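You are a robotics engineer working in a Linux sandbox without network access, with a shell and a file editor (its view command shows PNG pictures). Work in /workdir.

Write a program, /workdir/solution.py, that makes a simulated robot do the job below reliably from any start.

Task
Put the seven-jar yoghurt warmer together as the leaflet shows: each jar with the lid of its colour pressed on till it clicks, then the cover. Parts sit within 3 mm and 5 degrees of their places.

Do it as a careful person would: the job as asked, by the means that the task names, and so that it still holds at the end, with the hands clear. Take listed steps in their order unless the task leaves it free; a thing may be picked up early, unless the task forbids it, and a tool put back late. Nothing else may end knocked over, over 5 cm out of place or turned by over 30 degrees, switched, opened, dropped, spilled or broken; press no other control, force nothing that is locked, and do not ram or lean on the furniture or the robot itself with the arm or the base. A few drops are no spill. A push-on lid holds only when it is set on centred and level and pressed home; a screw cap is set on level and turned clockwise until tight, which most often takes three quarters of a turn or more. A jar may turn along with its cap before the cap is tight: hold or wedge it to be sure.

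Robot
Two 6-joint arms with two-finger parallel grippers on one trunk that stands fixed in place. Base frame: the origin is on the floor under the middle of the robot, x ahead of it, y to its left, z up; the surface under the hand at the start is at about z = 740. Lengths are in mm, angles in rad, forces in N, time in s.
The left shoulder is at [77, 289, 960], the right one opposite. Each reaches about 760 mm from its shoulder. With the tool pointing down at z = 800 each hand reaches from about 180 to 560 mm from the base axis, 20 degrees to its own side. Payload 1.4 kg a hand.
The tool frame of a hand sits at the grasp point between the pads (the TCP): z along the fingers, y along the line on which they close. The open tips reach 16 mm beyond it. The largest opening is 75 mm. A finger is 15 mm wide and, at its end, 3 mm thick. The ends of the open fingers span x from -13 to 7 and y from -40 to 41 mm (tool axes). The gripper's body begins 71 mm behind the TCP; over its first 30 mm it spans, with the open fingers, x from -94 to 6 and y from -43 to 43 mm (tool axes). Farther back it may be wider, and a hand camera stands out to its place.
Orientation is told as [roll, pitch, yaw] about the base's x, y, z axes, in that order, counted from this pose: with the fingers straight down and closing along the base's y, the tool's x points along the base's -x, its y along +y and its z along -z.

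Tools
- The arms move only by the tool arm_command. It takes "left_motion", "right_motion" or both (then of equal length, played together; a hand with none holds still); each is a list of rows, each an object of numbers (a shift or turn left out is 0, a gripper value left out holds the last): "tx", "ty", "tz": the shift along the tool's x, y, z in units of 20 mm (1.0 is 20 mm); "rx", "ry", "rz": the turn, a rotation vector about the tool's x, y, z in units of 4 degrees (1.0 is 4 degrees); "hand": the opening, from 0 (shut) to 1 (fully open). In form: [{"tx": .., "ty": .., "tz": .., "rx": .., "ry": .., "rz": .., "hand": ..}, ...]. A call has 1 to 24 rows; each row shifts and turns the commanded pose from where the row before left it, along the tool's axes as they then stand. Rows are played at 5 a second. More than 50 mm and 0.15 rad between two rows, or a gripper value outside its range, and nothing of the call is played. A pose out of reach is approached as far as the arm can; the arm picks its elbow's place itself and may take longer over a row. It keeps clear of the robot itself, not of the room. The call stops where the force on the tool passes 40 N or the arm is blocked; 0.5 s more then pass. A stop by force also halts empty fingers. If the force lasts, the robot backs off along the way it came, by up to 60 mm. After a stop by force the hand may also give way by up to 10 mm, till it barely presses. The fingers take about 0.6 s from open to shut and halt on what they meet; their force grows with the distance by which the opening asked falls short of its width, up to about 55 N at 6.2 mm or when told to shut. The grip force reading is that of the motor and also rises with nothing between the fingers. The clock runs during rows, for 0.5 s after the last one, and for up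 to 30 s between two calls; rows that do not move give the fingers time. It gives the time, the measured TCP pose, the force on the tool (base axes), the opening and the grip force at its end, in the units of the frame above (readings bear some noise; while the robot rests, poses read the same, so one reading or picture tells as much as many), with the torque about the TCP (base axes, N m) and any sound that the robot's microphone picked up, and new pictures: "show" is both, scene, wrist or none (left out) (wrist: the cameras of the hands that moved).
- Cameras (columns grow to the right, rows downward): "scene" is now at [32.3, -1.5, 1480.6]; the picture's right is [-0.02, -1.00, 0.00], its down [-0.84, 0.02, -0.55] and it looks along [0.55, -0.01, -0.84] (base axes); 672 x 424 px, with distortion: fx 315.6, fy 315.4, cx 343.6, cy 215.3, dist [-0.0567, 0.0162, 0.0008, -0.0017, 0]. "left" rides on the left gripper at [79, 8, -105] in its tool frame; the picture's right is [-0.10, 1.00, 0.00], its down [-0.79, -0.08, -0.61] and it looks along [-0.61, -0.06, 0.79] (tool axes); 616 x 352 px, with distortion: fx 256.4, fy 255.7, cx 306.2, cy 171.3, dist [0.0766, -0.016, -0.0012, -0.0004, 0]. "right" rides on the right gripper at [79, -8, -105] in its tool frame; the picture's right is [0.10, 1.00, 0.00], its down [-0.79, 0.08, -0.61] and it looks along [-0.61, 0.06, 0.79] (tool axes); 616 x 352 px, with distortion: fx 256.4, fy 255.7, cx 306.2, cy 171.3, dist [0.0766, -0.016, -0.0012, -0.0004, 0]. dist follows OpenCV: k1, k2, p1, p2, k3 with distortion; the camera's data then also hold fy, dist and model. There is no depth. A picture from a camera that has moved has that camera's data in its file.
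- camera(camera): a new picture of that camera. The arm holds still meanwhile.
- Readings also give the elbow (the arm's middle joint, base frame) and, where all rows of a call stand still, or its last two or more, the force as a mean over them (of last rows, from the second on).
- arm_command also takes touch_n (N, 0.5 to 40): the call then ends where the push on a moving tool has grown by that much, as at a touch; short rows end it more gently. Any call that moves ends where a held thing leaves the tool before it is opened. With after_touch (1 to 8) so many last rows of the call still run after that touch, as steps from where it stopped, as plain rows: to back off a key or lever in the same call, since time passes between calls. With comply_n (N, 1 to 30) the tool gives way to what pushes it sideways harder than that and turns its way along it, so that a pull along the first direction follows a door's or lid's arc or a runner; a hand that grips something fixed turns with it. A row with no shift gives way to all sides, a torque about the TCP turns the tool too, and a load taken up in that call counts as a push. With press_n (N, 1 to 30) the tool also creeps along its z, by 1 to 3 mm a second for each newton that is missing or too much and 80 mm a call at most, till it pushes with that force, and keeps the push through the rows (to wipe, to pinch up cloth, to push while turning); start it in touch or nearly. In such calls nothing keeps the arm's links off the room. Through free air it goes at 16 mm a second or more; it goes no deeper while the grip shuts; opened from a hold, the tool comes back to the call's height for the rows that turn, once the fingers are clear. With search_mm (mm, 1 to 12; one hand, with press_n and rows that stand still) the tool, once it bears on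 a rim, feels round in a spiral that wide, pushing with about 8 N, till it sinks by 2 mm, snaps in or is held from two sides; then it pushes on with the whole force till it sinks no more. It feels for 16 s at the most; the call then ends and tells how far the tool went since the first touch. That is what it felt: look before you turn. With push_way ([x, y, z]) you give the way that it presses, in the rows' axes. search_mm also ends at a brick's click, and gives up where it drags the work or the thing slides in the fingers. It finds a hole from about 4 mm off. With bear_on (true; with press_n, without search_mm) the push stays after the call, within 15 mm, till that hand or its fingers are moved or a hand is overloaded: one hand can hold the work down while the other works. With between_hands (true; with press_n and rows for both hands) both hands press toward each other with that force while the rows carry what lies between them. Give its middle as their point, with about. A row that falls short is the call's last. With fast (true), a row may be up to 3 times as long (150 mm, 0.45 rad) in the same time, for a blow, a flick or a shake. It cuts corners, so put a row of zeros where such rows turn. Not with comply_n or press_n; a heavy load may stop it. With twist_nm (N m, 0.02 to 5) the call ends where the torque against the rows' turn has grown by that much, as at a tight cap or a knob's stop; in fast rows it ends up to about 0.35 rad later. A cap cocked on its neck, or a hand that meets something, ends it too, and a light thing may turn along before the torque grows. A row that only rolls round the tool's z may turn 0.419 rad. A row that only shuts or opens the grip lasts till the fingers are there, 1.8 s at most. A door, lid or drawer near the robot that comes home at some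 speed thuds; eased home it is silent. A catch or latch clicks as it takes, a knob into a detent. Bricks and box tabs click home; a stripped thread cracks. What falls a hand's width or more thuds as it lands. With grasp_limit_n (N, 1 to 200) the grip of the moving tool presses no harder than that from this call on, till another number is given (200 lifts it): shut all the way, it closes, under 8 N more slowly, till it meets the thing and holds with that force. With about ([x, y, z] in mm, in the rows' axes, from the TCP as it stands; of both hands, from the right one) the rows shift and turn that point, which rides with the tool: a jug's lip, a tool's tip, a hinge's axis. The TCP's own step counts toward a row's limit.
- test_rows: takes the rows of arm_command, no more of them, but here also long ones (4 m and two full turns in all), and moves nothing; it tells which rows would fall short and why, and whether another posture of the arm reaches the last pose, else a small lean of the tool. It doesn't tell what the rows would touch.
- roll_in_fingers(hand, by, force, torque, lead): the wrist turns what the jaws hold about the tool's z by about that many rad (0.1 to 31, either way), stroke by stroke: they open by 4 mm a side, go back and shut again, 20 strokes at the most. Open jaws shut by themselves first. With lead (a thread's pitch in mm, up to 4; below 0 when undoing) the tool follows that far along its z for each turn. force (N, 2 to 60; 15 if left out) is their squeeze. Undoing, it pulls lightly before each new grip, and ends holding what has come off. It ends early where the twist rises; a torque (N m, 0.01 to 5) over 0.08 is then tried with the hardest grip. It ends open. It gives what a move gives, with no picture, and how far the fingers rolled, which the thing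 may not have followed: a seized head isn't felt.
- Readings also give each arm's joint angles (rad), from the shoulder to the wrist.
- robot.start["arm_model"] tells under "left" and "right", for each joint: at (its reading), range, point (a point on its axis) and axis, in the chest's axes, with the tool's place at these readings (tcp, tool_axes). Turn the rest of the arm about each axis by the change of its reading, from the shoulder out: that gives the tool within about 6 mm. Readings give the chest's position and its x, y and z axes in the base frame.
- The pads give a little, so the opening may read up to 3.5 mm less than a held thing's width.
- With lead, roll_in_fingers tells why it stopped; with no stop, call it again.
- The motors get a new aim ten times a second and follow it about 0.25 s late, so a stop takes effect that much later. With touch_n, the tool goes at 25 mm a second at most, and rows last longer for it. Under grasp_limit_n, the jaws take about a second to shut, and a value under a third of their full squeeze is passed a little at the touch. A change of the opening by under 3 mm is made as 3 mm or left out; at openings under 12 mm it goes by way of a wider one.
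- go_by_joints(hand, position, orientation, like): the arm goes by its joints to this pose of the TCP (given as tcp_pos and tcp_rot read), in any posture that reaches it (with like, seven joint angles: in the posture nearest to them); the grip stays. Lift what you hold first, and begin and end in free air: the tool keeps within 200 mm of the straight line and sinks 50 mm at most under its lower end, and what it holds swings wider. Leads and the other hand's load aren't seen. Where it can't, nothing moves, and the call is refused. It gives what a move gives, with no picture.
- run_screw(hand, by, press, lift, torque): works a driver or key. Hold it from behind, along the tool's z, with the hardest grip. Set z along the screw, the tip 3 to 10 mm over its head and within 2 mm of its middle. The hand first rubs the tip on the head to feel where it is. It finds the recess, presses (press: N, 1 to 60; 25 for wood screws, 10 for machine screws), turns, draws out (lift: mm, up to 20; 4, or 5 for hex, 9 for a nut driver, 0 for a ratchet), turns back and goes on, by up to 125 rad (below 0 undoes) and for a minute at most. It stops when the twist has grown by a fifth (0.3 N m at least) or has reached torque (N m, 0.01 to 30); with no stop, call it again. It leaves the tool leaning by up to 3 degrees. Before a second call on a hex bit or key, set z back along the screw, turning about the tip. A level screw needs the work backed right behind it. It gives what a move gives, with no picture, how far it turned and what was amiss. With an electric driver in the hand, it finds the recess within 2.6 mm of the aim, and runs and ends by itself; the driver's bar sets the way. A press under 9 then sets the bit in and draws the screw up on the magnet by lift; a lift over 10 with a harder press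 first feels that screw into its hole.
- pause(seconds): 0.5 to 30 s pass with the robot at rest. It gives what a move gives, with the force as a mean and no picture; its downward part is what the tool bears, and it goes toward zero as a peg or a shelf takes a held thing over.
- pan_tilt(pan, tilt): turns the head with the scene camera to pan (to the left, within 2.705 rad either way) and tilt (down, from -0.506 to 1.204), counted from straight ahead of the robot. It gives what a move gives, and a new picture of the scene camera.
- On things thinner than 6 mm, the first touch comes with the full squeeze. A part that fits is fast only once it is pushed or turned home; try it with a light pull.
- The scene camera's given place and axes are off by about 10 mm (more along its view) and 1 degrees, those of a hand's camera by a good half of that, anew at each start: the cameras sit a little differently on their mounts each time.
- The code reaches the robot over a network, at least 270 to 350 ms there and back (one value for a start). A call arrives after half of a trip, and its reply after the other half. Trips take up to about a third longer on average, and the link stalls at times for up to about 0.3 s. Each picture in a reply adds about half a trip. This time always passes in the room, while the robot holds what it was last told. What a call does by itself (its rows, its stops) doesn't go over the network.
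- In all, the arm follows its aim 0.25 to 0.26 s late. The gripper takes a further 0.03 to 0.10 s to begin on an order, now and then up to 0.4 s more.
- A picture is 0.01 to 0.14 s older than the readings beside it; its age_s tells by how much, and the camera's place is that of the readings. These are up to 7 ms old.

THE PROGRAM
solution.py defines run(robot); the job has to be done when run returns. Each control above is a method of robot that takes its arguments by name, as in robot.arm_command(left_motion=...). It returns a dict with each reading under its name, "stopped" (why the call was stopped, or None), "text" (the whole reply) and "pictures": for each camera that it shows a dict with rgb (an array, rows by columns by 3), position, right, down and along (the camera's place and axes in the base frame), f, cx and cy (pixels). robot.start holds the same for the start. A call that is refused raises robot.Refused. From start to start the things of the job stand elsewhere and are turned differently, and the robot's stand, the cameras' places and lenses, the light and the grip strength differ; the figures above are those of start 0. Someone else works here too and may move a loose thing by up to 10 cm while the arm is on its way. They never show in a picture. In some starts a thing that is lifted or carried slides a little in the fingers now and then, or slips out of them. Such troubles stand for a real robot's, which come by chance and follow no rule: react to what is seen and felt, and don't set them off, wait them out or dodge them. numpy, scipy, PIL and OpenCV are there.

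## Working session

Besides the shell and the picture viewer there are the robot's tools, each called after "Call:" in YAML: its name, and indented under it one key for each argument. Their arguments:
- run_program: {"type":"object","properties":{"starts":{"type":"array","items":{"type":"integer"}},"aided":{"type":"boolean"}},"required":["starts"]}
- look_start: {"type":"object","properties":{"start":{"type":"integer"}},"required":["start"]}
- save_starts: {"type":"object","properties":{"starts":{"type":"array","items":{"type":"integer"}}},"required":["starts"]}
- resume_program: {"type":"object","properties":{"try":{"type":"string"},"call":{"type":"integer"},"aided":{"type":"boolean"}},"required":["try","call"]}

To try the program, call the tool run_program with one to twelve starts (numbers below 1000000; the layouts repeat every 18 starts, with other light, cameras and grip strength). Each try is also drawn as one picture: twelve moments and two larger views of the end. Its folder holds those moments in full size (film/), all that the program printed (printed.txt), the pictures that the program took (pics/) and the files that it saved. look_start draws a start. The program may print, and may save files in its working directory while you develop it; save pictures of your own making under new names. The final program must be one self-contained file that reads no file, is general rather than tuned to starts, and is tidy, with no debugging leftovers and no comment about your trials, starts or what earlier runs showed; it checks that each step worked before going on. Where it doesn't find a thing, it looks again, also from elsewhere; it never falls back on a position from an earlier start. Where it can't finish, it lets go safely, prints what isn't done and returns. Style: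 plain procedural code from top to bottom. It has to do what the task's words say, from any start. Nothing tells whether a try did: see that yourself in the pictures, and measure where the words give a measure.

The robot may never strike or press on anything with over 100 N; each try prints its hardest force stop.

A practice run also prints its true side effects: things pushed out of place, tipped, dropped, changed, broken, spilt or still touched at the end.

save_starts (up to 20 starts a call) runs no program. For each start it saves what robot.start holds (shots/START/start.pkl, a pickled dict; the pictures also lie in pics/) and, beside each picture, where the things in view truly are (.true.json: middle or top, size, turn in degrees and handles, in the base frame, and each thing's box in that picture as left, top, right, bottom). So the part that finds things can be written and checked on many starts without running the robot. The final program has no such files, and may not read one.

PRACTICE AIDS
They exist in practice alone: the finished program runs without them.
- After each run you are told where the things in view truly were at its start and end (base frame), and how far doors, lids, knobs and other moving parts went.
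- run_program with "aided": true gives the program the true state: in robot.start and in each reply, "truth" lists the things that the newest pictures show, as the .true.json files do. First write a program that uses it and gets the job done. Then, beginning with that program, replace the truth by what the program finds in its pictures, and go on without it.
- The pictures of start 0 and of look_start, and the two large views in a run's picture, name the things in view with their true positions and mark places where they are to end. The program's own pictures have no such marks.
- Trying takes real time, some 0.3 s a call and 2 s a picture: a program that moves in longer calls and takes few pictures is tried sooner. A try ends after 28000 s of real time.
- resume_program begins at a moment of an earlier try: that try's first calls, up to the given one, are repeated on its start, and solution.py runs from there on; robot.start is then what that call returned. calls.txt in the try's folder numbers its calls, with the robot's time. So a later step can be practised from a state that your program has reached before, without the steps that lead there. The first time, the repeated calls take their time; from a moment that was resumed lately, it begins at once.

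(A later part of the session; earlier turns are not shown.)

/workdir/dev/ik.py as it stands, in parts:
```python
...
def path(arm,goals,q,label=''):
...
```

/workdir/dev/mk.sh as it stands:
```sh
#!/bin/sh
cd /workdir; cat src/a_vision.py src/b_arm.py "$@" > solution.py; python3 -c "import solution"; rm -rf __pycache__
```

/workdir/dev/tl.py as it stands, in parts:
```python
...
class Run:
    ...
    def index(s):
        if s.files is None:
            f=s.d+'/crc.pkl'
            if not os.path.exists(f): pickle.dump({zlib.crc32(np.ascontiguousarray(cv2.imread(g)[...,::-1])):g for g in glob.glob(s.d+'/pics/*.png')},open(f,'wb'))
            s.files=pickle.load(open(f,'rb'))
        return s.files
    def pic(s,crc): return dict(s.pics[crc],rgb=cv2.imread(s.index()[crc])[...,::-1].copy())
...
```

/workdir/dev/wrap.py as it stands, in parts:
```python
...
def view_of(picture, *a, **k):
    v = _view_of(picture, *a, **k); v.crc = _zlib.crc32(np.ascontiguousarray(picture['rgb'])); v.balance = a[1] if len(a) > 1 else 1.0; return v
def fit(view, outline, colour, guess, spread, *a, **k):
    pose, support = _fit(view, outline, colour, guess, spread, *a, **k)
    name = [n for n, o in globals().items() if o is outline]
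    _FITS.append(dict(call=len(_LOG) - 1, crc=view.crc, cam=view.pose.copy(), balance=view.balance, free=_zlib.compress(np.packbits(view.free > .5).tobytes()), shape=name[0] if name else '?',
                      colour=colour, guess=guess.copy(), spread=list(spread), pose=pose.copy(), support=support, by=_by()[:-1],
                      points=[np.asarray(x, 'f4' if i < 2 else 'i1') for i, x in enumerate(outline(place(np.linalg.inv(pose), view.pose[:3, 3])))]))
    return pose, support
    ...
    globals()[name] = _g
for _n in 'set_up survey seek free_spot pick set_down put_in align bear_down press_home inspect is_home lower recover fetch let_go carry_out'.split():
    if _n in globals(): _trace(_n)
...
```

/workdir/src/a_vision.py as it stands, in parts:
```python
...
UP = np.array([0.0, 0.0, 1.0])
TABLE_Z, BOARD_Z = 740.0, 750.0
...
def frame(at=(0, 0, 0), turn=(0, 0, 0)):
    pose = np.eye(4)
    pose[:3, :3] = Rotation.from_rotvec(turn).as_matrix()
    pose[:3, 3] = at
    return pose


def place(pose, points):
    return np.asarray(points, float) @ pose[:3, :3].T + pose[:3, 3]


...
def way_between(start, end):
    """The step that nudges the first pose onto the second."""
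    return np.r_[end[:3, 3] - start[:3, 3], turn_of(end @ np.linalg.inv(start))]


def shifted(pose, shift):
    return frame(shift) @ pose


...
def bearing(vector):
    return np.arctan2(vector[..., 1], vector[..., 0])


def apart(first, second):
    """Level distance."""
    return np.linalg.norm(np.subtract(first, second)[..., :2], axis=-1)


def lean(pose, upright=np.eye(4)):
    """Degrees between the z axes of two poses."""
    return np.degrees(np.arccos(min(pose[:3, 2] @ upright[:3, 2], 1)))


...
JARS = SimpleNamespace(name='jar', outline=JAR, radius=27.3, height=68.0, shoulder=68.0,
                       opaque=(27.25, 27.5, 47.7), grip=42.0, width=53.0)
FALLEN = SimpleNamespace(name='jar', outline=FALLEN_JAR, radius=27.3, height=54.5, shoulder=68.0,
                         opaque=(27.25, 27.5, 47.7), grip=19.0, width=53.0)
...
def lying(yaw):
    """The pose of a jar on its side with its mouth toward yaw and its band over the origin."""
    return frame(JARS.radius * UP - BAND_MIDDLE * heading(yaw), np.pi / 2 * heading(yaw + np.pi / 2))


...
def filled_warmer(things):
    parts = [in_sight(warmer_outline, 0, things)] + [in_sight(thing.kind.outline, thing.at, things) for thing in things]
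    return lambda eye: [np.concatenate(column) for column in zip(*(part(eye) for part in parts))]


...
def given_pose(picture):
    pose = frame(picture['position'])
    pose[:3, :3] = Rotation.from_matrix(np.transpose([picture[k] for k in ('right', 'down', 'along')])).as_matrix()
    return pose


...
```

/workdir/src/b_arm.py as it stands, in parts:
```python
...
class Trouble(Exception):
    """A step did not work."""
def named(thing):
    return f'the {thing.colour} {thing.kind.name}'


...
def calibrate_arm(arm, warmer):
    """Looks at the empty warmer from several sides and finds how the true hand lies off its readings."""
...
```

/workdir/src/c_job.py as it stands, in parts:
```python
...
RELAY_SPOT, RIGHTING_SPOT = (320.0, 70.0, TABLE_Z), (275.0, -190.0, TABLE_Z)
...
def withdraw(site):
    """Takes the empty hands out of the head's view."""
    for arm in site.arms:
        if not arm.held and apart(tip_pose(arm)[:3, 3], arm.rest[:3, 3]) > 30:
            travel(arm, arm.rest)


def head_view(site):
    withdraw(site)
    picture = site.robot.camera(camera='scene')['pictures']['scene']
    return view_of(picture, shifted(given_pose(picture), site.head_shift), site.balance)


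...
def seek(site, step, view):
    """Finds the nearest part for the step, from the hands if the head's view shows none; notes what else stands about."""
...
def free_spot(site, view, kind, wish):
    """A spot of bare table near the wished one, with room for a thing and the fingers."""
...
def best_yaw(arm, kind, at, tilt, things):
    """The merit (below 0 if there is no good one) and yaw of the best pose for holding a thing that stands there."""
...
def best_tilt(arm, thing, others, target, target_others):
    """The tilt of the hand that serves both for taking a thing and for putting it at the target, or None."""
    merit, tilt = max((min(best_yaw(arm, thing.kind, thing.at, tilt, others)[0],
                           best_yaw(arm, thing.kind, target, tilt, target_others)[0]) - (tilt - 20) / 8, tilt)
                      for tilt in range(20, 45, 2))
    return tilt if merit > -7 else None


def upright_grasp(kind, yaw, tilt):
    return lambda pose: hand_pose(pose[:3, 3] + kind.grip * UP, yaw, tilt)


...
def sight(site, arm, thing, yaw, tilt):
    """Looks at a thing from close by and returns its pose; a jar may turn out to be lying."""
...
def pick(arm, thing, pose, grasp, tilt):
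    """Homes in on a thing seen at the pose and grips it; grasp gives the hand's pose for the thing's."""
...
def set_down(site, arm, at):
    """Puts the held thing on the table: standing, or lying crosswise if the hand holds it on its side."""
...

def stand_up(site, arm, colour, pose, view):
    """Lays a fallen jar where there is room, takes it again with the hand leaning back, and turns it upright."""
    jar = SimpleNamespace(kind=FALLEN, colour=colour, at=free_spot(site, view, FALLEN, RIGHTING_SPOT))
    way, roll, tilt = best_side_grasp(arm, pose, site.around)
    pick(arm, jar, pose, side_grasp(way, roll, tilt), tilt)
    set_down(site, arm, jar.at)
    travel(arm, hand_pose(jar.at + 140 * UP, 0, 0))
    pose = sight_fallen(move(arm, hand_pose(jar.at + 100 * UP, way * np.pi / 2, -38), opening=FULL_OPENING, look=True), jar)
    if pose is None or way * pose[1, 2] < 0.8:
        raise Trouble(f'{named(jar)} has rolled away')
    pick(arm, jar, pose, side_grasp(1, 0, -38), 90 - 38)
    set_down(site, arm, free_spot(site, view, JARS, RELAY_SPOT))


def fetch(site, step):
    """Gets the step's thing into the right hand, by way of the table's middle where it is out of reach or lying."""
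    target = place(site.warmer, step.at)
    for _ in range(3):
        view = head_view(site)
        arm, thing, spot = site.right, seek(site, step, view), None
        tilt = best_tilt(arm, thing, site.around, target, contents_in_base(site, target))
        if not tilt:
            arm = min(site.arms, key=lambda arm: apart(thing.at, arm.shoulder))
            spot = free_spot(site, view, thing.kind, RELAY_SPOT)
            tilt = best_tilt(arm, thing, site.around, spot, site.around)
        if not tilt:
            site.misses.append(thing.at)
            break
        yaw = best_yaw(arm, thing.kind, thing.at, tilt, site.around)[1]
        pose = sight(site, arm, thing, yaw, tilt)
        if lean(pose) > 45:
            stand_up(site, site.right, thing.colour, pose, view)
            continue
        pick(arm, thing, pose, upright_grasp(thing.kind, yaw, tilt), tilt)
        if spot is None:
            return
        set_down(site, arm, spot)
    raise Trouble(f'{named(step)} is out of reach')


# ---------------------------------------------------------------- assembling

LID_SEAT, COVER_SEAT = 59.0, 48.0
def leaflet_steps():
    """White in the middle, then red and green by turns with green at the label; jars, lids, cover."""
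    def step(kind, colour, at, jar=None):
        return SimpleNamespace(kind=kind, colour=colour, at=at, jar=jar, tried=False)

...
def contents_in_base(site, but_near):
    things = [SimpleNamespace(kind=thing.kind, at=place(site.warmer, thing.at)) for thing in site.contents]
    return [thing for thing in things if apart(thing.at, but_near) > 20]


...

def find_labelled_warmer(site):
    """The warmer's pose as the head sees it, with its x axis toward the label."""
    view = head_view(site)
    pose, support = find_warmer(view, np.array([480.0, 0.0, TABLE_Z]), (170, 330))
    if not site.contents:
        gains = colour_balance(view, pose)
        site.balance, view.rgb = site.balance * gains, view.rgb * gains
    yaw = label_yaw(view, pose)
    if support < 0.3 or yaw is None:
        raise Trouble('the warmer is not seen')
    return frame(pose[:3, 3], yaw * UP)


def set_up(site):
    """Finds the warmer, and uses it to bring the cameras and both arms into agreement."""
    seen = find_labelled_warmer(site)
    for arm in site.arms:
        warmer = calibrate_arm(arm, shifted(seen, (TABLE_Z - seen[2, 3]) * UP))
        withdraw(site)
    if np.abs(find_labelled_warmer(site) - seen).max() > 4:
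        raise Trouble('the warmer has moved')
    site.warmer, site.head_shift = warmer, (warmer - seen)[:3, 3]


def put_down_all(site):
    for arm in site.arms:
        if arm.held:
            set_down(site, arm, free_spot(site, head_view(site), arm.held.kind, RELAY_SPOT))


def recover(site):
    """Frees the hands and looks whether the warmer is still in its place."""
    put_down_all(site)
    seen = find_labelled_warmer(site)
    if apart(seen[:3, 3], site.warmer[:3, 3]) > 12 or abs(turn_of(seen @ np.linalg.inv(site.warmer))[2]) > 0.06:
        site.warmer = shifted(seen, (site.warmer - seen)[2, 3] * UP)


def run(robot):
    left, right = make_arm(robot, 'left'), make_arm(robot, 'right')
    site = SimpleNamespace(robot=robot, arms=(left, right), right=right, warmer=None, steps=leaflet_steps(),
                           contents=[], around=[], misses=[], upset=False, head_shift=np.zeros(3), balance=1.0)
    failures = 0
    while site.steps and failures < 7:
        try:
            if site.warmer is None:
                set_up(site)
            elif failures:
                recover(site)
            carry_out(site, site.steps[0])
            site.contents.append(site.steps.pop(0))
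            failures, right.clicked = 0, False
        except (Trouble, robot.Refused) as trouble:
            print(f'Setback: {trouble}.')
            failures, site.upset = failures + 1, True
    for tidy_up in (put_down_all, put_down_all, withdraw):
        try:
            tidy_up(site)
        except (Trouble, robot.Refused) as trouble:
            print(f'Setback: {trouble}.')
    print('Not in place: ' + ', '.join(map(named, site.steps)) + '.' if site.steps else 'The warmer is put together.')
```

```bash
cd /workdir && python3 dev/lg.py 017_start1 3 60 | grep -v "^ *survey" | grep -v "^ *find_" | grep -v "0s .*head_view" | grep -v withdraw| cut -c1-150
```

```text
4 322s sight>travel.m r12 [525.5 -458.8 887.3] F[-2 0 0] g69.1
  identify JAR 0.29 n223 [570. -490.2 735.4] d[-7.2 -16.4 -9.2] lean 0.0
  identify JAR 0.28 n223 [570.2 -490.3 735.2] d[0.2 -0.1 -0.2] lean 0.0
5 328s stand_up>pick.m r21 [556.4 -471.6 824.4] F[0 0 1] g69.1 |gj 572,-471,740 t90
  follow FALL 0.69 n282 [581. -441.9 774.2] d[-2.8 1.2 1.5] lean 89.3
6 331s stand_up>pick>lower r11 [569.4 -476.6 784.5] F[-2 0 1] g69.1 |gj 572,-471,740 t90
7 332s stand_up>pick.m r2 [569.5 -476.6 784.5] F[-3 1 0] g69.1 |gj 572,-471,740 t90
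  follow FALL 0.69 n282 [581.1 -440.6 775.2] d[0.1 1.3 1. ] lean 89.6
8 334s stand_up>pick>grip r1 [569.9 -476.8 784.3] F[-1 0 2] g52.6 |gj 573,-472,740 t90
9 339s set_down>carry.m r20 [277.3 -193.7 804.9] F[0 1 -1] g52.6 |gj 273,-189,762 t90
  see_held FALL 0.65 n282 [271.2 -151.2 796.7] d[0.3 0.1 0.9] lean 91.0
10 342s stand_up>set_down>lower r11 [277.6 -196.9 774.2] F[0 1 -1] g52.6 STOP row 9 : the force on the tool changed by as muc |gj 273,-192,732 t90
11 344s stand_up>set_down>lower r3 [278. -196.5 773.9] F[-1 -1 -1] g52.6 STOP row 2 : the force on the tool changed by as muc |gj 274,-193,732 t90
12 345s set_down>let_go>grip r1 [279. -196.3 773.8] F[1 1 -1] g62.3 |gj 278,-193,735 t90
13 347s set_down>let_go.m r5 [278.8 -195.8 830.3] F[0 -1 -1] g62.3 |gj 278,-193,735 t90
14 352s stand_up>travel.m r20 [276. -198. 897.5] F[0 0 0] g62.3 |gj 278,-193,735 t90
15 357s fetch>stand_up.m r20 [271.4 -205.3 849.6] F[1 0 0] g74.9 |gj 278,-193,735 t90
16 359s stand_up>pick.m r4 [274.6 -208.7 813. ] F[1 0 1] g74.9 |gj 278,-193,735 t90
  follow FALL 0.67 n282 [274.4 -158.3 763.1] d[0.1 0.2 -0.1] lean 86.8
17 363s stand_up>pick>lower r13 [272.1 -205.6 763.8] F[-1 0 2] g74.9 |gj 278,-193,735 t90
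18 364s stand_up>pick.m r2 [272.1 -205.6 763.8] F[0 0 0] g74.9 |gj 278,-193,735 t90
  follow FALL 0.51 n282 [274.1 -157. 763.6] d[-0.3 1.3 0.5] lean 87.7
19 366s stand_up>pick>grip r1 [272.5 -205.7 763.3] F[-1 0 0] g52.2 |gj 277,-192,734 t90
20 372s set_down>carry.m r24 [306.9 -19.1 820.7] F[-1 -1 0] g52.2 |gj 301,-20,757 t35
21 375s set_down>carry.m r13 [320.1 64.9 815.8] F[-1 -1 0] g52.2 |gj 321,58,760 t2
  see_held FALL 0.48 n282 [322.1 65.2 765.1] d[1.1 -0.6 -0.8] lean 0.5
22 379s stand_up>set_down>lower r10 [323.4 81. 795.2] F[1 -1 0] g52.2 STOP row 10 : the force on the tool changed by as mu |gj 326,75,740 t2
23 381s stand_up>set_down>lower r6 [324. 79.8 794.9] F[0 0 1] g52.2 STOP row 6 : the force on the tool changed by as muc |gj 326,74,739 t3
24 382s set_down>let_go>grip r1 [323.1 79.5 794.1] F[0 0 2] g62.3 |gj 327,76,740 t0
25 384s set_down>let_go.m r5 [322.6 79.3 847.1] F[1 0 -1] g62.3 |gj 327,76,740 t0
28 403s sight>travel.m r10 [460.1 -535.4 885. ] F[-1 1 1] g69.1
  identify JAR 0.17 n223 [533.9 -560. 747.4] d[23.9 -0. 0.4] lean 0.0
  identify JAR 0.18 n223 [534.1 -560.1 747.3] d[0.2 -0.1 -0.1] lean 0.0
32 430s sight>travel.m r13 [546.7 -539. 886.1] F[0 0 0] g69.1
  identify JAR 0.22 n223 [603.1 -576.8 738.6] d[ 3.1 -16.8 -8.4] lean 0.0
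  identify JAR 0.21 n223 [603.5 -576.9 738.2] d[0.3 -0.1 -0.4] lean 0.0
36 458s sight>travel.m r21 [294.4 25.9 888.6] F[0 -1 0] g69.1
  identify JAR 0.80 n223 [328.4 81.6 742.9] d[3.4 11.6 -4.1] lean 0.0
  identify JAR 0.80 n223 [328.4 81.7 742.8] d[0. 0.1 -0.1] lean 0.0
37 460s fetch>pick.m r7 [326.7 81.4 840.9] F[0 -1 -1] g69.1 |gj 327,76,740 t0
  follow JAR 0.80 n223 [328. 82.1 743.3] d[-0.4 0.4 0.5] lean 1.0
38 463s fetch>pick>lower r10 [323.9 81.5 801.4] F[0 0 1] g69.1 |gj 327,76,740 t0
39 464s fetch>pick.m r2 [323.9 81.5 801.4] F[0 -1 0] g69.1 |gj 327,76,740 t0
  follow JAR 0.77 n223 [327.6 82.2 743.4] d[-0.4 0.1 0.1] lean 1.0
40 466s fetch>pick>grip r1 [324.3 81.9 801.1] F[-1 -1 1] g52.6 |gj 326,77,740 t0
41 469s put_in>carry.m r20 [381.6 28.3 862.2] F[-1 -1 -1] g0.0 STOP row 6 : the held thing left the tool; the comma |gj 351,52,740 t0
44 485s inspect>travel.m r19 [544.1 -105. 914.5] F[-2 -1 0] g74.9
  see_warmer ? 0.70 n1584 [536.9 -152.1 739.5] d[-12.3 7.2 -0.2] lean 0.5
  see_seated ? 0.22 n223 [561.2 -88. 767.9] d[-3.5 -2. -4.2] lean 4.1
  identify JAR 0.40 n223 [557.5 -90.1 759.9] d[-7.1 -4. -20.2] lean 5.6
  identify JAR 0.40 n223 [557.8 -90.1 759.6] d[0.3 -0. -0.3] lean 5.6
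47 507s sight>travel.m r20 [315.3 3.1 884.1] F[0 -1 1] g68.8
  identify JAR 0.77 n223 [351.8 57.9 742.5] d[1.8 12.9 -4.5] lean 0.0
  identify JAR 0.78 n223 [351.8 58. 742.4] d[0. 0.1 -0.1] lean 0.0
48 510s fetch>pick.m r7 [351.7 58.2 841.4] F[0 0 1] g68.8 |gj 351,52,740 t0
  follow JAR 0.81 n223 [352.3 57.9 742.5] d[0.5 -0. 0.1] lean 0.9
49 513s fetch>pick>lower r11 [349. 57.9 801.6] F[0 -2 0] g68.8 |gj 351,52,740 t0
50 514s fetch>pick.m r2 [349.1 57.8 801.6] F[0 0 1] g68.8 |gj 351,52,740 t0
  follow JAR 0.80 n223 [351.8 58.3 742.8] d[-0.5 0.4 0.3] lean 0.9
51 516s fetch>pick>grip r1 [349. 57.8 801.6] F[0 -1 2] g52.6 |gj 351,52,740 t0
52 521s put_in>carry.m r18 [528.1 -99.6 921.4] F[-2 -2 -2] g52.6 |gj 532,-102,862 t1 |rj 493,-97,772 t0
  see_held JAR 0.90 n223 [531.5 -101.1 862.3] d[0.1 0.2 -0.1] lean 0.6
  see_warmer ? 0.73 n1609 [536.9 -152.1 739.8] d[-0. 0. 0.3] lean 0.5
53 522s carry_out>put_in.m r1 [550.6 -90. 920.9] F[-5 -2 -2] g52.6 |gj 555,-92,862 t1
54 524s put_in>align.m r7 [560.7 -85.4 859.6] F[-1 0 0] g52.6 |gj 564,-88,800 t1
  see_held JAR 0.85 n223 [564.6 -87.8 800.7] d[0. 0. 0.] lean 0.4
  see_warmer ? 0.60 n1527 [536.7 -152.7 740.4] d[-0.2 -0.6 0.6] lean 0.4
55 527s carry_out>put_in>lower r8 [561.7 -83.8 830.8] F[-1 -1 2] g52.6 |gj 566,-88,772 t0
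56 529s put_in>let_go>grip r1 [562.3 -83.7 829.9] F[-3 -2 0] g62.3 |gj 566,-87,772 t0
57 530s put_in>let_go.m r4 [563.2 -83.3 875.4] F[-5 -2 0] g62.3 |gj 566,-87,772 t0
58 532s inspect>travel.m r5 [533.2 -96.8 910.4] F[1 1 0] g74.9 |gj 566,-87,772 t0
  see_warmer ? 0.68 n1605 [536.9 -152.7 740.2] d[0.2 0. -0.2] lean 0.6
  see_seated ? 0.76 n223 [566.4 -86.8 772.6] d[1.2 0. -0.3] lean 0.7
```

```bash
cd /workdir && python3 - <<'E'
p='/workdir/src/c_job.py'; s=open(p).read()
a,b=s.index("def fetch("),s.index("# ---------------------------------------------------------------- assembling")
s=s[:a]+'''def fetch(site, step):
    """Gets the step's thing into the right hand, by way of the table's middle where it is out of reach or lying."""
    target, view = place(site.warmer, step.at), head_view(site)
    thing, spot = seek(site, step, view), free_spot(site, view, step.kind, RELAY_SPOT)
    for _ in range(2):
        arm, tilt = site.right, best_tilt(site.right, thing, site.around, target, contents_in_base(site, target))
        direct = tilt is not None
        if not direct:
            arm = min(site.arms, key=lambda arm: apart(thing.at, arm.shoulder))
            tilt = best_tilt(arm, thing, site.around, spot, site.around)
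        if tilt is None:
            break
        yaw = best_yaw(arm, thing.kind, thing.at, tilt, site.around)[1]
        pose = sight(site, arm, thing, yaw, tilt)
        if lean(pose) > 45:
            take_fallen(site, arm, thing.colour, pose, free_spot(site, view, FALLEN, RIGHTING_SPOT))
        else:
            pick(arm, thing, pose, upright_grasp(thing.kind, yaw, tilt), tilt)
            if direct:
                return
        set_down(site, arm, spot)
        thing.at = spot
        withdraw(site)
    site.misses.append(thing.at)
    raise Trouble(f'{named(step)} is out of reach')


'''+s[b:]
s=s.replace('''def stand_up(site, arm, colour, pose, view):
    """Lays a fallen jar where there is room, takes it again with the hand leaning back, and turns it upright."""
    jar = SimpleNamespace(kind=FALLEN, colour=colour, at=free_spot(site, view, FALLEN, RIGHTING_SPOT))
''','''def take_fallen(site, arm, colour, pose, spot):
    """Lays a fallen jar on the spot and takes it again with the hand leaning back, so that it can be turned upright."""
    jar = SimpleNamespace(kind=FALLEN, colour=colour, at=spot)
''')
s=s.replace('''    set_down(site, arm, free_spot(site, view, JARS, RELAY_SPOT))
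''','')
s=s.replace('''    return frame(pose[:3, 3], yaw * UP)
''','''    return fit(view, filled_warmer(site.contents), None, frame(pose[:3, 3], yaw * UP), [4, 4, 6, 1.5, 1.5, 1])[0]
''')
s=s.replace('''        warmer = calibrate_arm(arm, shifted(seen, (TABLE_Z - seen[2, 3]) * UP))''','''        warmer = calibrate_arm(arm, on_table(seen))''')
s=s.replace('''        site.warmer = shifted(seen, (site.warmer - seen)[2, 3] * UP)''','''        site.warmer = on_table(seen)''')
s=s.replace('''def set_up(site):''','''def on_table(pose):
    return frame([pose[0, 3], pose[1, 3], TABLE_Z], bearing(pose[:3, 0]) * UP)


def set_up(site):''')
open(p,'w').write(s)
E
sed -i "s/^for _n in 'set_up/for _n in 'sight take_fallen carry set_up/" dev/wrap.py
dev/mk.sh src/c_job.py && cat > tmp/t1.py <<'E'
import sys; sys.path.insert(0,'/workdir/dev')
from ik import *
for d in ['015_start1','015_start12']:
    R=Run('/workdir/runs/'+d); steps=S.leaflet_steps()
    cams=[i for i,(n,k,r) in enumerate(R.log) if n=='camera'][1:]
    for n,i in enumerate(cams[:16 if d[-1]=='2' else 8]):
        p=R.pic(R.log[i][2]['pictures']['scene']['crc']); k=min(max(n-1,0),9)
        site=NS(arms=[],robot=NS(camera=lambda camera:{'pictures':{'scene':p}}),head_shift=np.zeros(3),balance=1.,contents=steps[:k])
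        if n%2==0: w=S.find_labelled_warmer(site); print(d,i,k,w[:3,3],np.degrees(bearing(w[:3,0])).round(1))
    site.warmer=w; v=view_of(p,given_pose(p)); print([S.free_spot(site,v,k,ws) for k,ws in ((S.LIDS,S.RELAY_SPOT),(S.COVER,S.RELAY_SPOT),(S.FALLEN,S.RIGHTING_SPOT))])
E
python3 tmp/t1.py; dev/mk.sh src/c_job.py dev/wrap.py
```

```text
015_start1 13 0 [ 521.08 -174.41  741.33] -172.4
015_start1 30 1 [ 520.54 -174.38  742.15] -172.4
015_start1 62 3 [ 518.71 -174.16  744.88] -172.4
015_start1 90 5 [ 528.81 -177.5   733.06] -172.1
[array([318.,  68., 740.]), array([326.,  28., 740.]), array([ 274., -192.,  740.])]
015_start12 13 0 [ 475.45 -114.63  746.36] 164.3
015_start12 28 1 [ 474.77 -114.38  747.5 ] 164.2
015_start12 58 3 [ 474.72 -115.03  748.69] 164.3
015_start12 89 5 [ 475.44 -115.33  747.86] 164.4
015_start12 123 7 [ 467.21 -113.67  758.25] 164.4
015_start12 163 9 [ 468.97 -113.83  755.86] 164.3
015_start12 201 9 [ 469.19 -113.97  756.03] 164.2
015_start12 246 9 [ 470.76 -114.49  754.23] 164.0
[array([318.,  68., 740.]), array([302.,  88., 740.]), array([ 274., -192.,  740.])]
```

```bash
cd /workdir && python3 - <<'E'
p='/workdir/src/c_job.py'; s=open(p).read()
s=s.replace('''    return fit(view, filled_warmer(site.contents), None, frame(pose[:3, 3], yaw * UP), [4, 4, 6, 1.5, 1.5, 1])[0]
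''','''    return frame(pose[:3, 3], yaw * UP)
''')
s=s.replace('''def find_labelled_warmer(site):
    """The warmer's pose as the head sees it, with its x axis toward the label."""
    view = head_view(site)
''','''def find_labelled_warmer(site, view):
    """The warmer's pose as the head sees it, with its x axis toward the label."""
''')
s=s.replace("find_labelled_warmer(site)","find_labelled_warmer(site, head_view(site))")
s=s.replace('''def on_table(pose):
    return frame([pose[0, 3], pose[1, 3], TABLE_Z], bearing(pose[:3, 0]) * UP)


''','')
s=s.replace("calibrate_arm(arm, on_table(seen))","calibrate_arm(arm, shifted(seen, (TABLE_Z - seen[2, 3]) * UP))")
a,b=s.index("def recover("),s.index("def run(")
s=s[:a]+'''def recover(site):
    """Frees the hands and looks whether the warmer is still in its place."""
    put_down_all(site)
    view = head_view(site)
    seen = find_labelled_warmer(site, view)
    ray = (seen - view.pose)[:3, 3]
    seen = shifted(seen, ray * (TABLE_Z - seen[2, 3]) / ray[2])
    change = way_between(site.warmer, seen)
    if apart(change, 0) > 8 or abs(change[5]) > 0.05:
        site.warmer = seen


'''+s[b:]
open(p,'w').write(s)
E
dev/mk.sh src/c_job.py dev/wrap.py
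```

```text
(no output)
```

Call:
run_program:
  starts: [0,1,4,13,20,21,23,24]
  aided: true

```text
start 0: the program ran to its end; ended at 596 s after 225 calls; force stops 0; side effects: none; picture: runs/018_start0/film.png
truly, at the start (base frame, mm): jar warmer middle [513.0, -122.0, 769.0], turned -104.0 degrees; white banded jar middle [425.0, -343.0, 784.0], turned -90.0 degrees; red banded jar middle [425.0, -421.0, 784.0], turned -90.0 degrees; green banded jar middle [520.0, -343.0, 784.0], turned -90.0 degrees; red banded jar middle [425.0, -499.0, 784.0], turned -90.0 degrees; green banded jar middle [520.0, -421.0, 784.0], turned -90.0 degrees; red banded jar middle [615.0, -343.0, 784.0], turned -90.0 degrees; green banded jar middle [615.0, -421.0, 784.0], turned -90.0 degrees; warmer cover middle [512.0, 327.0, 797.0], turned -93.0 degrees; white snap lid middle [520.0, -499.0, 756.0], turned -90.0 degrees; red snap lid middle [425.0, -577.0, 756.0], turned -90.0 degrees; green snap lid middle [520.0, -577.0, 756.0], turned -90.0 degrees; red snap lid middle [411.0, 478.0, 756.0], turned -93.0 degrees; green snap lid middle [615.0, -577.0, 756.0], turned -90.0 degrees; red snap lid middle [615.0, -499.0, 756.0], turned -90.0 degrees; green snap lid middle [627.0, 467.0, 756.0], turned -93.0 degrees
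truly, at the end (base frame, mm): jar warmer middle [513.0, -122.0, 769.0], turned -104.0 degrees; white banded jar middle [515.0, -123.0, 806.0], turned -55.0 degrees; red banded jar middle [465.0, -174.0, 806.0], turned -54.0 degrees; green banded jar middle [444.0, -106.0, 806.0], turned -98.0 degrees; red banded jar middle [585.0, -139.0, 806.0], turned -43.0 degrees; green banded jar middle [535.0, -192.0, 806.0], turned -51.0 degrees; red banded jar middle [495.0, -53.0, 806.0], turned -21.0 degrees; green banded jar middle [564.0, -70.0, 806.0], turned -71.0 degrees; warmer cover middle [512.0, 327.0, 797.0], turned -93.0 degrees; white snap lid middle [515.0, -123.0, 837.0], turned -10.0 degrees; red snap lid middle [465.0, -174.0, 837.0], turned -5.0 degrees; green snap lid middle [520.0, -577.0, 756.0], turned -90.0 degrees; red snap lid middle [411.0, 478.0, 756.0], turned -93.0 degrees; green snap lid middle [615.0, -577.0, 756.0], turned -90.0 degrees; red snap lid middle [585.0, -139.0, 839.0], turned -83.0 degrees; green snap lid middle [627.0, 467.0, 756.0], turned -93.0 degrees
Setback: the right arm does not reach that far.
Setback: the right arm does not reach that far.
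Setback: the right arm does not reach that far.
Setback: the right arm does not reach that far.
Setback: the right arm does not reach that far.
Setback: the right arm does not reach that far.
Setback: the right arm does not reach that far.
Not in place: the red lid, the red lid, the green lid, the green lid, the green lid, the blue cover.
cpu 119 calls 226

start 1: the program ran to its end; ended at 929 s after 339 calls; force stops 0; side effects: none; picture: runs/018_start1/film.png
truly, at the start (base frame, mm): jar warmer middle [535.0, -154.0, 769.0], turned -82.0 degrees; white banded jar middle [425.0, -343.0, 784.0], turned -90.0 degrees; red banded jar middle [425.0, -421.0, 784.0], turned -90.0 degrees; green banded jar middle [520.0, -343.0, 784.0], turned -90.0 degrees; red banded jar middle [425.0, -499.0, 784.0], turned -90.0 degrees; green banded jar middle [520.0, -421.0, 784.0], turned -90.0 degrees; red banded jar middle [615.0, -343.0, 784.0], turned -90.0 degrees; green banded jar middle [615.0, -421.0, 784.0], turned -90.0 degrees; warmer cover middle [494.0, 299.0, 797.0], turned -104.0 degrees; white snap lid middle [520.0, -499.0, 756.0], turned -90.0 degrees; red snap lid middle [425.0, -577.0, 756.0], turned -90.0 degrees; green snap lid middle [520.0, -577.0, 756.0], turned -90.0 degrees; red snap lid middle [425.0, 467.0, 756.0], turned -104.0 degrees; green snap lid middle [615.0, -577.0, 756.0], turned -90.0 degrees; red snap lid middle [615.0, -499.0, 756.0], turned -90.0 degrees; green snap lid middle [635.0, 414.0, 756.0], turned -104.0 degrees
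truly, at the end (base frame, mm): jar warmer middle [535.0, -154.0, 769.0], turned -82.0 degrees; white banded jar middle [538.0, -153.0, 806.0], turned -76.0 degrees; red banded jar middle [509.0, -220.0, 806.0], turned -62.0 degrees; green banded jar middle [466.0, -163.0, 806.0], turned -75.0 degrees; red banded jar middle [608.0, -143.0, 806.0], turned -50.0 degrees; green banded jar middle [582.0, -212.0, 806.0], turned -79.0 degrees; red banded jar middle [493.0, -96.0, 806.0], turned -81.0 degrees; green banded jar middle [565.0, -87.0, 806.0], turned -50.0 degrees; warmer cover middle [494.0, 299.0, 797.0], turned -104.0 degrees; white snap lid middle [528.0, -159.0, 846.0], turned 154.0 degrees; red snap lid middle [425.0, -577.0, 756.0], turned -90.0 degrees; green snap lid middle [520.0, -577.0, 756.0], turned -90.0 degrees; red snap lid middle [425.0, 467.0, 756.0], turned -104.0 degrees; green snap lid middle [615.0, -577.0, 756.0], turned -90.0 degrees; red snap lid middle [615.0, -499.0, 756.0], turned -90.0 degrees; green snap lid middle [635.0, 414.0, 756.0], turned -104.0 degrees
Setback: the red jar is not in the fingers.
Setback: the white lid has moved.
Setback: the white lid has moved.
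Setback: the white lid has moved.
Setback: the white lid is not in the fingers.
Setback: the fingers have not closed squarely on the white lid.
Setback: the white lid is not seen.
Setback: the white lid has moved.
Not in place: the white lid, the red lid, the red lid, the red lid, the green lid, the green lid, the green lid, the blue cover.
cpu 247 calls 340

start 4: the program ran to its end; ended at 979 s after 349 calls; force stops 0; side effects: none; picture: runs/018_start4/film.png
truly, at the start (base frame, mm): jar warmer middle [527.0, -122.0, 769.0], turned -64.0 degrees; white banded jar middle [425.0, -343.0, 784.0], turned -90.0 degrees; red banded jar middle [425.0, -421.0, 784.0], turned -90.0 degrees; green banded jar middle [520.0, -343.0, 784.0], turned -90.0 degrees; red banded jar middle [425.0, -499.0, 784.0], turned -90.0 degrees; green banded jar middle [520.0, -421.0, 784.0], turned -90.0 degrees; red banded jar middle [615.0, -343.0, 784.0], turned -90.0 degrees; green banded jar middle [615.0, -421.0, 784.0], turned -90.0 degrees; warmer cover middle [512.0, 299.0, 797.0], turned -96.0 degrees; white snap lid middle [520.0, -499.0, 756.0], turned -90.0 degrees; red snap lid middle [425.0, -577.0, 756.0], turned -90.0 degrees; green snap lid middle [520.0, -577.0, 756.0], turned -90.0 degrees; red snap lid middle [420.0, 455.0, 756.0], turned -96.0 degrees; green snap lid middle [615.0, -577.0, 756.0], turned -90.0 degrees; red snap lid middle [615.0, -499.0, 756.0], turned -90.0 degrees; green snap lid middle [635.0, 432.0, 756.0], turned -96.0 degrees
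truly, at the end (base frame, mm): jar warmer middle [527.0, -122.0, 769.0], turned -64.0 degrees; white banded jar middle [528.0, -121.0, 806.0], turned -34.0 degrees; red banded jar middle [524.0, -192.0, 806.0], turned -44.0 degrees; green banded jar middle [464.0, -153.0, 806.0], turned -64.0 degrees; red banded jar middle [594.0, -89.0, 806.0], turned -45.0 degrees; green banded jar middle [589.0, -160.0, 806.0], turned -71.0 degrees; red banded jar middle [469.0, -80.0, 806.0], turned -57.0 degrees; green banded jar middle [533.0, -50.0, 806.0], turned -36.0 degrees; warmer cover middle [512.0, 298.0, 797.0], turned -96.0 degrees; white snap lid middle [528.0, -121.0, 837.0], turned -35.0 degrees; red snap lid middle [524.0, -192.0, 837.0], turned -24.0 degrees; green snap lid middle [464.0, -153.0, 837.0], turned -33.0 degrees; red snap lid middle [469.0, -80.0, 837.0], turned 173.0 degrees; green snap lid middle [589.0, -160.0, 837.0], turned -38.0 degrees; red snap lid middle [594.0, -89.0, 837.0], turned -43.0 degrees; green snap lid middle [533.0, -50.0, 839.0], turned -121.0 degrees
Setback: the right arm stopped in row 4 (right hand): the held thing left the tool; the commanded pose is now the measured one.
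Setback: the white jar is not in the fingers.
Setback: the white jar is not where it was seen.
Setback: the right arm does not reach that far.
Setback: the warmer is not seen.
Setback: the warmer is not seen.
Setback: the warmer is not seen.
Setback: the warmer is not seen.
Setback: the warmer is not seen.
Setback: the warmer is not seen.
Not in place: the green lid, the blue cover.
cpu 325 calls 350

start 13: the program ran to its end; ended at 659 s after 261 calls; force stops 0; side effects: none; picture: runs/018_start13/film.png
truly, at the start (base frame, mm): jar warmer middle [501.0, -78.0, 769.0], turned -108.0 degrees; white banded jar middle [425.0, -293.0, 784.0], turned -90.0 degrees; red banded jar middle [425.0, -371.0, 784.0], turned -90.0 degrees; green banded jar middle [520.0, -293.0, 784.0], turned -90.0 degrees; red banded jar middle [425.0, -449.0, 784.0], turned -90.0 degrees; green banded jar middle [520.0, -371.0, 784.0], turned -90.0 degrees; red banded jar middle [615.0, -293.0, 784.0], turned -90.0 degrees; green banded jar middle [615.0, -371.0, 784.0], turned -90.0 degrees; warmer cover middle [507.0, 325.0, 797.0], turned -95.0 degrees; white snap lid middle [520.0, -449.0, 756.0], turned -90.0 degrees; red snap lid middle [425.0, -527.0, 756.0], turned -90.0 degrees; green snap lid middle [520.0, -527.0, 756.0], turned -90.0 degrees; red snap lid middle [412.0, 480.0, 756.0], turned -95.0 degrees; green snap lid middle [615.0, -527.0, 756.0], turned -90.0 degrees; red snap lid middle [615.0, -449.0, 756.0], turned -90.0 degrees; green snap lid middle [627.0, 462.0, 756.0], turned -95.0 degrees
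truly, at the end (base frame, mm): jar warmer middle [501.0, -78.0, 769.0], turned -108.0 degrees; white banded jar middle [502.0, -79.0, 806.0], turned -51.0 degrees; red banded jar middle [449.0, -126.0, 806.0], turned -53.0 degrees; green banded jar middle [434.0, -56.0, 806.0], turned -106.0 degrees; red banded jar middle [571.0, -102.0, 806.0], turned -47.0 degrees; green banded jar middle [516.0, -149.0, 806.0], turned -61.0 degrees; red banded jar middle [487.0, -8.0, 806.0], turned -31.0 degrees; green banded jar middle [556.0, -31.0, 806.0], turned -78.0 degrees; warmer cover middle [507.0, 325.0, 797.0], turned -95.0 degrees; white snap lid middle [502.0, -79.0, 837.0], turned -19.0 degrees; red snap lid middle [449.0, -126.0, 837.0], turned -17.0 degrees; green snap lid middle [520.0, -527.0, 756.0], turned -90.0 degrees; red snap lid middle [412.0, 480.0, 756.0], turned -95.0 degrees; green snap lid middle [615.0, -527.0, 756.0], turned -90.0 degrees; red snap lid middle [571.0, -101.0, 839.0], turned -36.0 degrees; green snap lid middle [627.0, 462.0, 756.0], turned -95.0 degrees
Setback: the right arm does not reach that far.
Setback: the right arm does not reach that far.
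Setback: the right arm does not reach that far.
Setback: the right arm does not reach that far.
Setback: the right arm does not reach that far.
Setback: the right arm does not reach that far.
Setback: the right arm does not reach that far.
Not in place: the red lid, the red lid, the green lid, the green lid, the green lid, the blue cover.
cpu 123 calls 262

start 20: the program ran to its end; ended at 652 s after 249 calls; force stops 0; side effects: none; picture: runs/018_start20/film.png
truly, at the start (base frame, mm): jar warmer middle [517.0, -132.0, 769.0], turned -107.0 degrees; white banded jar middle [425.0, -343.0, 784.0], turned -90.0 degrees; red banded jar middle [425.0, -421.0, 784.0], turned -90.0 degrees; green banded jar middle [520.0, -343.0, 784.0], turned -90.0 degrees; red banded jar middle [425.0, -499.0, 784.0], turned -90.0 degrees; green banded jar middle [520.0, -421.0, 784.0], turned -90.0 degrees; red banded jar middle [615.0, -343.0, 784.0], turned -90.0 degrees; green banded jar middle [615.0, -421.0, 784.0], turned -90.0 degrees; warmer cover middle [484.0, 323.0, 797.0], turned -89.0 degrees; white snap lid middle [520.0, -499.0, 756.0], turned -90.0 degrees; red snap lid middle [425.0, -577.0, 756.0], turned -90.0 degrees; green snap lid middle [520.0, -577.0, 756.0], turned -90.0 degrees; red snap lid middle [374.0, 467.0, 756.0], turned -89.0 degrees; green snap lid middle [615.0, -577.0, 756.0], turned -90.0 degrees; red snap lid middle [615.0, -499.0, 756.0], turned -90.0 degrees; green snap lid middle [590.0, 471.0, 756.0], turned -89.0 degrees
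truly, at the end (base frame, mm): jar warmer middle [517.0, -132.0, 769.0], turned -107.0 degrees; white banded jar middle [519.0, -133.0, 806.0], turned -58.0 degrees; red banded jar middle [466.0, -182.0, 806.0], turned -54.0 degrees; green banded jar middle [450.0, -111.0, 806.0], turned -96.0 degrees; red banded jar middle [589.0, -154.0, 806.0], turned -44.0 degrees; green banded jar middle [535.0, -203.0, 806.0], turned -51.0 degrees; red banded jar middle [503.0, -62.0, 806.0], turned -17.0 degrees; green banded jar middle [571.0, -85.0, 806.0], turned -73.0 degrees; warmer cover middle [484.0, 323.0, 797.0], turned -89.0 degrees; white snap lid middle [519.0, -133.0, 837.0], turned -25.0 degrees; red snap lid middle [466.0, -182.0, 837.0], turned -10.0 degrees; green snap lid middle [520.0, -577.0, 756.0], turned -90.0 degrees; red snap lid middle [374.0, 467.0, 756.0], turned -89.0 degrees; green snap lid middle [615.0, -577.0, 756.0], turned -90.0 degrees; red snap lid middle [588.0, -153.0, 839.0], turned -30.0 degrees; green snap lid middle [590.0, 471.0, 756.0], turned -89.0 degrees
Setback: the green jar is not in the fingers.
Setback: the right arm does not reach that far.
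Setback: the right arm does not reach that far.
Setback: the right arm does not reach that far.
Setback: the right arm does not reach that far.
Setback: the right arm does not reach that far.
Setback: the right arm does not reach that far.
Setback: the right arm does not reach that far.
Not in place: the red lid, the red lid, the green lid, the green lid, the green lid, the blue cover.
cpu 146 calls 250

start 21: the program ran to its end; ended at 609 s after 232 calls; force stops 0; side effects: none; picture: runs/018_start21/film.png
truly, at the start (base frame, mm): jar warmer middle [540.0, -124.0, 769.0], turned -110.0 degrees; white banded jar middle [425.0, -343.0, 784.0], turned -90.0 degrees; red banded jar middle [425.0, -421.0, 784.0], turned -90.0 degrees; green banded jar middle [520.0, -343.0, 784.0], turned -90.0 degrees; red banded jar middle [425.0, -499.0, 784.0], turned -90.0 degrees; green banded jar middle [520.0, -421.0, 784.0], turned -90.0 degrees; red banded jar middle [615.0, -343.0, 784.0], turned -90.0 degrees; green banded jar middle [615.0, -421.0, 784.0], turned -90.0 degrees; warmer cover middle [503.0, 323.0, 797.0], turned -85.0 degrees; white snap lid middle [520.0, -499.0, 756.0], turned -90.0 degrees; red snap lid middle [425.0, -577.0, 756.0], turned -90.0 degrees; green snap lid middle [520.0, -577.0, 756.0], turned -90.0 degrees; red snap lid middle [384.0, 460.0, 756.0], turned -85.0 degrees; green snap lid middle [615.0, -577.0, 756.0], turned -90.0 degrees; red snap lid middle [615.0, -499.0, 756.0], turned -90.0 degrees; green snap lid middle [599.0, 477.0, 756.0], turned -85.0 degrees
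truly, at the end (base frame, mm): jar warmer middle [540.0, -124.0, 769.0], turned -110.0 degrees; white banded jar middle [541.0, -125.0, 806.0], turned -60.0 degrees; red banded jar middle [486.0, -172.0, 806.0], turned -55.0 degrees; green banded jar middle [474.0, -101.0, 806.0], turned -103.0 degrees; red banded jar middle [611.0, -149.0, 806.0], turned -60.0 degrees; green banded jar middle [554.0, -196.0, 806.0], turned -53.0 degrees; red banded jar middle [528.0, -54.0, 806.0], turned -29.0 degrees; green banded jar middle [598.0, -79.0, 806.0], turned -74.0 degrees; warmer cover middle [503.0, 323.0, 797.0], turned -85.0 degrees; white snap lid middle [541.0, -125.0, 837.0], turned -18.0 degrees; red snap lid middle [486.0, -172.0, 837.0], turned -10.0 degrees; green snap lid middle [520.0, -577.0, 756.0], turned -90.0 degrees; red snap lid middle [384.0, 460.0, 756.0], turned -85.0 degrees; green snap lid middle [615.0, -577.0, 756.0], turned -90.0 degrees; red snap lid middle [611.0, -149.0, 839.0], turned -46.0 degrees; green snap lid middle [599.0, 477.0, 756.0], turned -85.0 degrees
Setback: the red lid has moved.
Setback: the right arm does not reach that far.
Setback: the right arm does not reach that far.
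Setback: the right arm does not reach that far.
Setback: the right arm does not reach that far.
Setback: the right arm does not reach that far.
Setback: the right arm does not reach that far.
Not in place: the red lid, the red lid, the green lid, the green lid, the green lid, the blue cover.
cpu 118 calls 233

start 23: the program ran to its end; ended at 591 s after 224 calls; force stops 0; side effects: none; picture: runs/018_start23/film.png
truly, at the start (base frame, mm): jar warmer middle [529.0, -144.0, 769.0], turned -83.0 degrees; white banded jar middle [425.0, -343.0, 784.0], turned -90.0 degrees; red banded jar middle [425.0, -421.0, 784.0], turned -90.0 degrees; green banded jar middle [520.0, -343.0, 784.0], turned -90.0 degrees; red banded jar middle [425.0, -499.0, 784.0], turned -90.0 degrees; green banded jar middle [520.0, -421.0, 784.0], turned -90.0 degrees; red banded jar middle [615.0, -343.0, 784.0], turned -90.0 degrees; green banded jar middle [615.0, -421.0, 784.0], turned -90.0 degrees; warmer cover middle [511.0, 331.0, 797.0], turned -90.0 degrees; white snap lid middle [520.0, -499.0, 756.0], turned -90.0 degrees; red snap lid middle [425.0, -577.0, 756.0], turned -90.0 degrees; green snap lid middle [520.0, -577.0, 756.0], turned -90.0 degrees; red snap lid middle [402.0, 477.0, 756.0], turned -90.0 degrees; green snap lid middle [615.0, -577.0, 756.0], turned -90.0 degrees; red snap lid middle [615.0, -499.0, 756.0], turned -90.0 degrees; green snap lid middle [618.0, 478.0, 756.0], turned -90.0 degrees
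truly, at the end (base frame, mm): jar warmer middle [529.0, -144.0, 769.0], turned -83.0 degrees; white banded jar middle [531.0, -144.0, 806.0], turned -56.0 degrees; red banded jar middle [502.0, -210.0, 806.0], turned -58.0 degrees; green banded jar middle [459.0, -153.0, 806.0], turned -74.0 degrees; red banded jar middle [603.0, -135.0, 806.0], turned -43.0 degrees; green banded jar middle [573.0, -201.0, 806.0], turned -80.0 degrees; red banded jar middle [487.0, -86.0, 806.0], turned -78.0 degrees; green banded jar middle [558.0, -77.0, 806.0], turned -53.0 degrees; warmer cover middle [511.0, 331.0, 797.0], turned -90.0 degrees; white snap lid middle [531.0, -144.0, 837.0], turned -55.0 degrees; red snap lid middle [502.0, -210.0, 837.0], turned -45.0 degrees; green snap lid middle [520.0, -577.0, 756.0], turned -90.0 degrees; red snap lid middle [402.0, 477.0, 756.0], turned -90.0 degrees; green snap lid middle [615.0, -577.0, 756.0], turned -90.0 degrees; red snap lid middle [603.0, -135.0, 839.0], turned -63.0 degrees; green snap lid middle [618.0, 478.0, 756.0], turned -90.0 degrees
Setback: the right arm does not reach that far.
Setback: the right arm does not reach that far.
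Setback: the right arm does not reach that far.
Setback: the right arm does not reach that far.
Setback: the right arm does not reach that far.
Setback: the right arm does not reach that far.
Setback: the right arm does not reach that far.
Not in place: the red lid, the red lid, the green lid, the green lid, the green lid, the blue cover.
cpu 116 calls 225

start 24: the program ran to its end; ended at 752 s after 229 calls; force stops 0; side effects: none; picture: runs/018_start24/film.png
truly, at the start (base frame, mm): jar warmer middle [483.0, -135.0, 769.0], turned -79.0 degrees; white banded jar middle [425.0, -343.0, 784.0], turned -90.0 degrees; red banded jar middle [425.0, -421.0, 784.0], turned -90.0 degrees; green banded jar middle [520.0, -343.0, 784.0], turned -90.0 degrees; red banded jar middle [425.0, -499.0, 784.0], turned -90.0 degrees; green banded jar middle [520.0, -421.0, 784.0], turned -90.0 degrees; red banded jar middle [615.0, -343.0, 784.0], turned -90.0 degrees; green banded jar middle [615.0, -421.0, 784.0], turned -90.0 degrees; warmer cover middle [510.0, 316.0, 797.0], turned -87.0 degrees; white snap lid middle [520.0, -499.0, 756.0], turned -90.0 degrees; red snap lid middle [425.0, -577.0, 756.0], turned -90.0 degrees; green snap lid middle [520.0, -577.0, 756.0], turned -90.0 degrees; red snap lid middle [395.0, 456.0, 756.0], turned -87.0 degrees; green snap lid middle [615.0, -577.0, 756.0], turned -90.0 degrees; red snap lid middle [615.0, -499.0, 756.0], turned -90.0 degrees; green snap lid middle [610.0, 468.0, 756.0], turned -87.0 degrees
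truly, at the end (base frame, mm): jar warmer middle [483.0, -135.0, 769.0], turned -79.0 degrees; white banded jar middle [485.0, -135.0, 806.0], turned -63.0 degrees; red banded jar middle [462.0, -203.0, 806.0], turned -60.0 degrees; green banded jar middle [413.0, -149.0, 806.0], turned -65.0 degrees; red banded jar middle [556.0, -121.0, 806.0], turned -40.0 degrees; green banded jar middle [532.0, -190.0, 806.0], turned -78.0 degrees; red banded jar middle [436.0, -81.0, 806.0], turned -74.0 degrees; green banded jar middle [508.0, -66.0, 806.0], turned -46.0 degrees; warmer cover middle [510.0, 316.0, 797.0], turned -87.0 degrees; white snap lid middle [485.0, -135.0, 837.0], turned -54.0 degrees; red snap lid middle [462.0, -203.0, 837.0], turned -38.0 degrees; green snap lid middle [520.0, -577.0, 756.0], turned -90.0 degrees; red snap lid middle [395.0, 456.0, 756.0], turned -87.0 degrees; green snap lid middle [615.0, -577.0, 756.0], turned -90.0 degrees; red snap lid middle [556.0, -121.0, 839.0], turned -60.0 degrees; green snap lid middle [610.0, 468.0, 756.0], turned -87.0 degrees
Setback: the white jar is out of reach.
Setback: the white jar is not where it was seen.
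Setback: the right arm does not reach that far.
Setback: the right arm does not reach that far.
Setback: the right arm does not reach that far.
Setback: the right arm does not reach that far.
Setback: the right arm does not reach that far.
Setback: the right arm does not reach that far.
Setback: the right arm does not reach that far.
Not in place: the red lid, the red lid, the green lid, the green lid, the green lid, the blue cover.
cpu 318 calls 230
```

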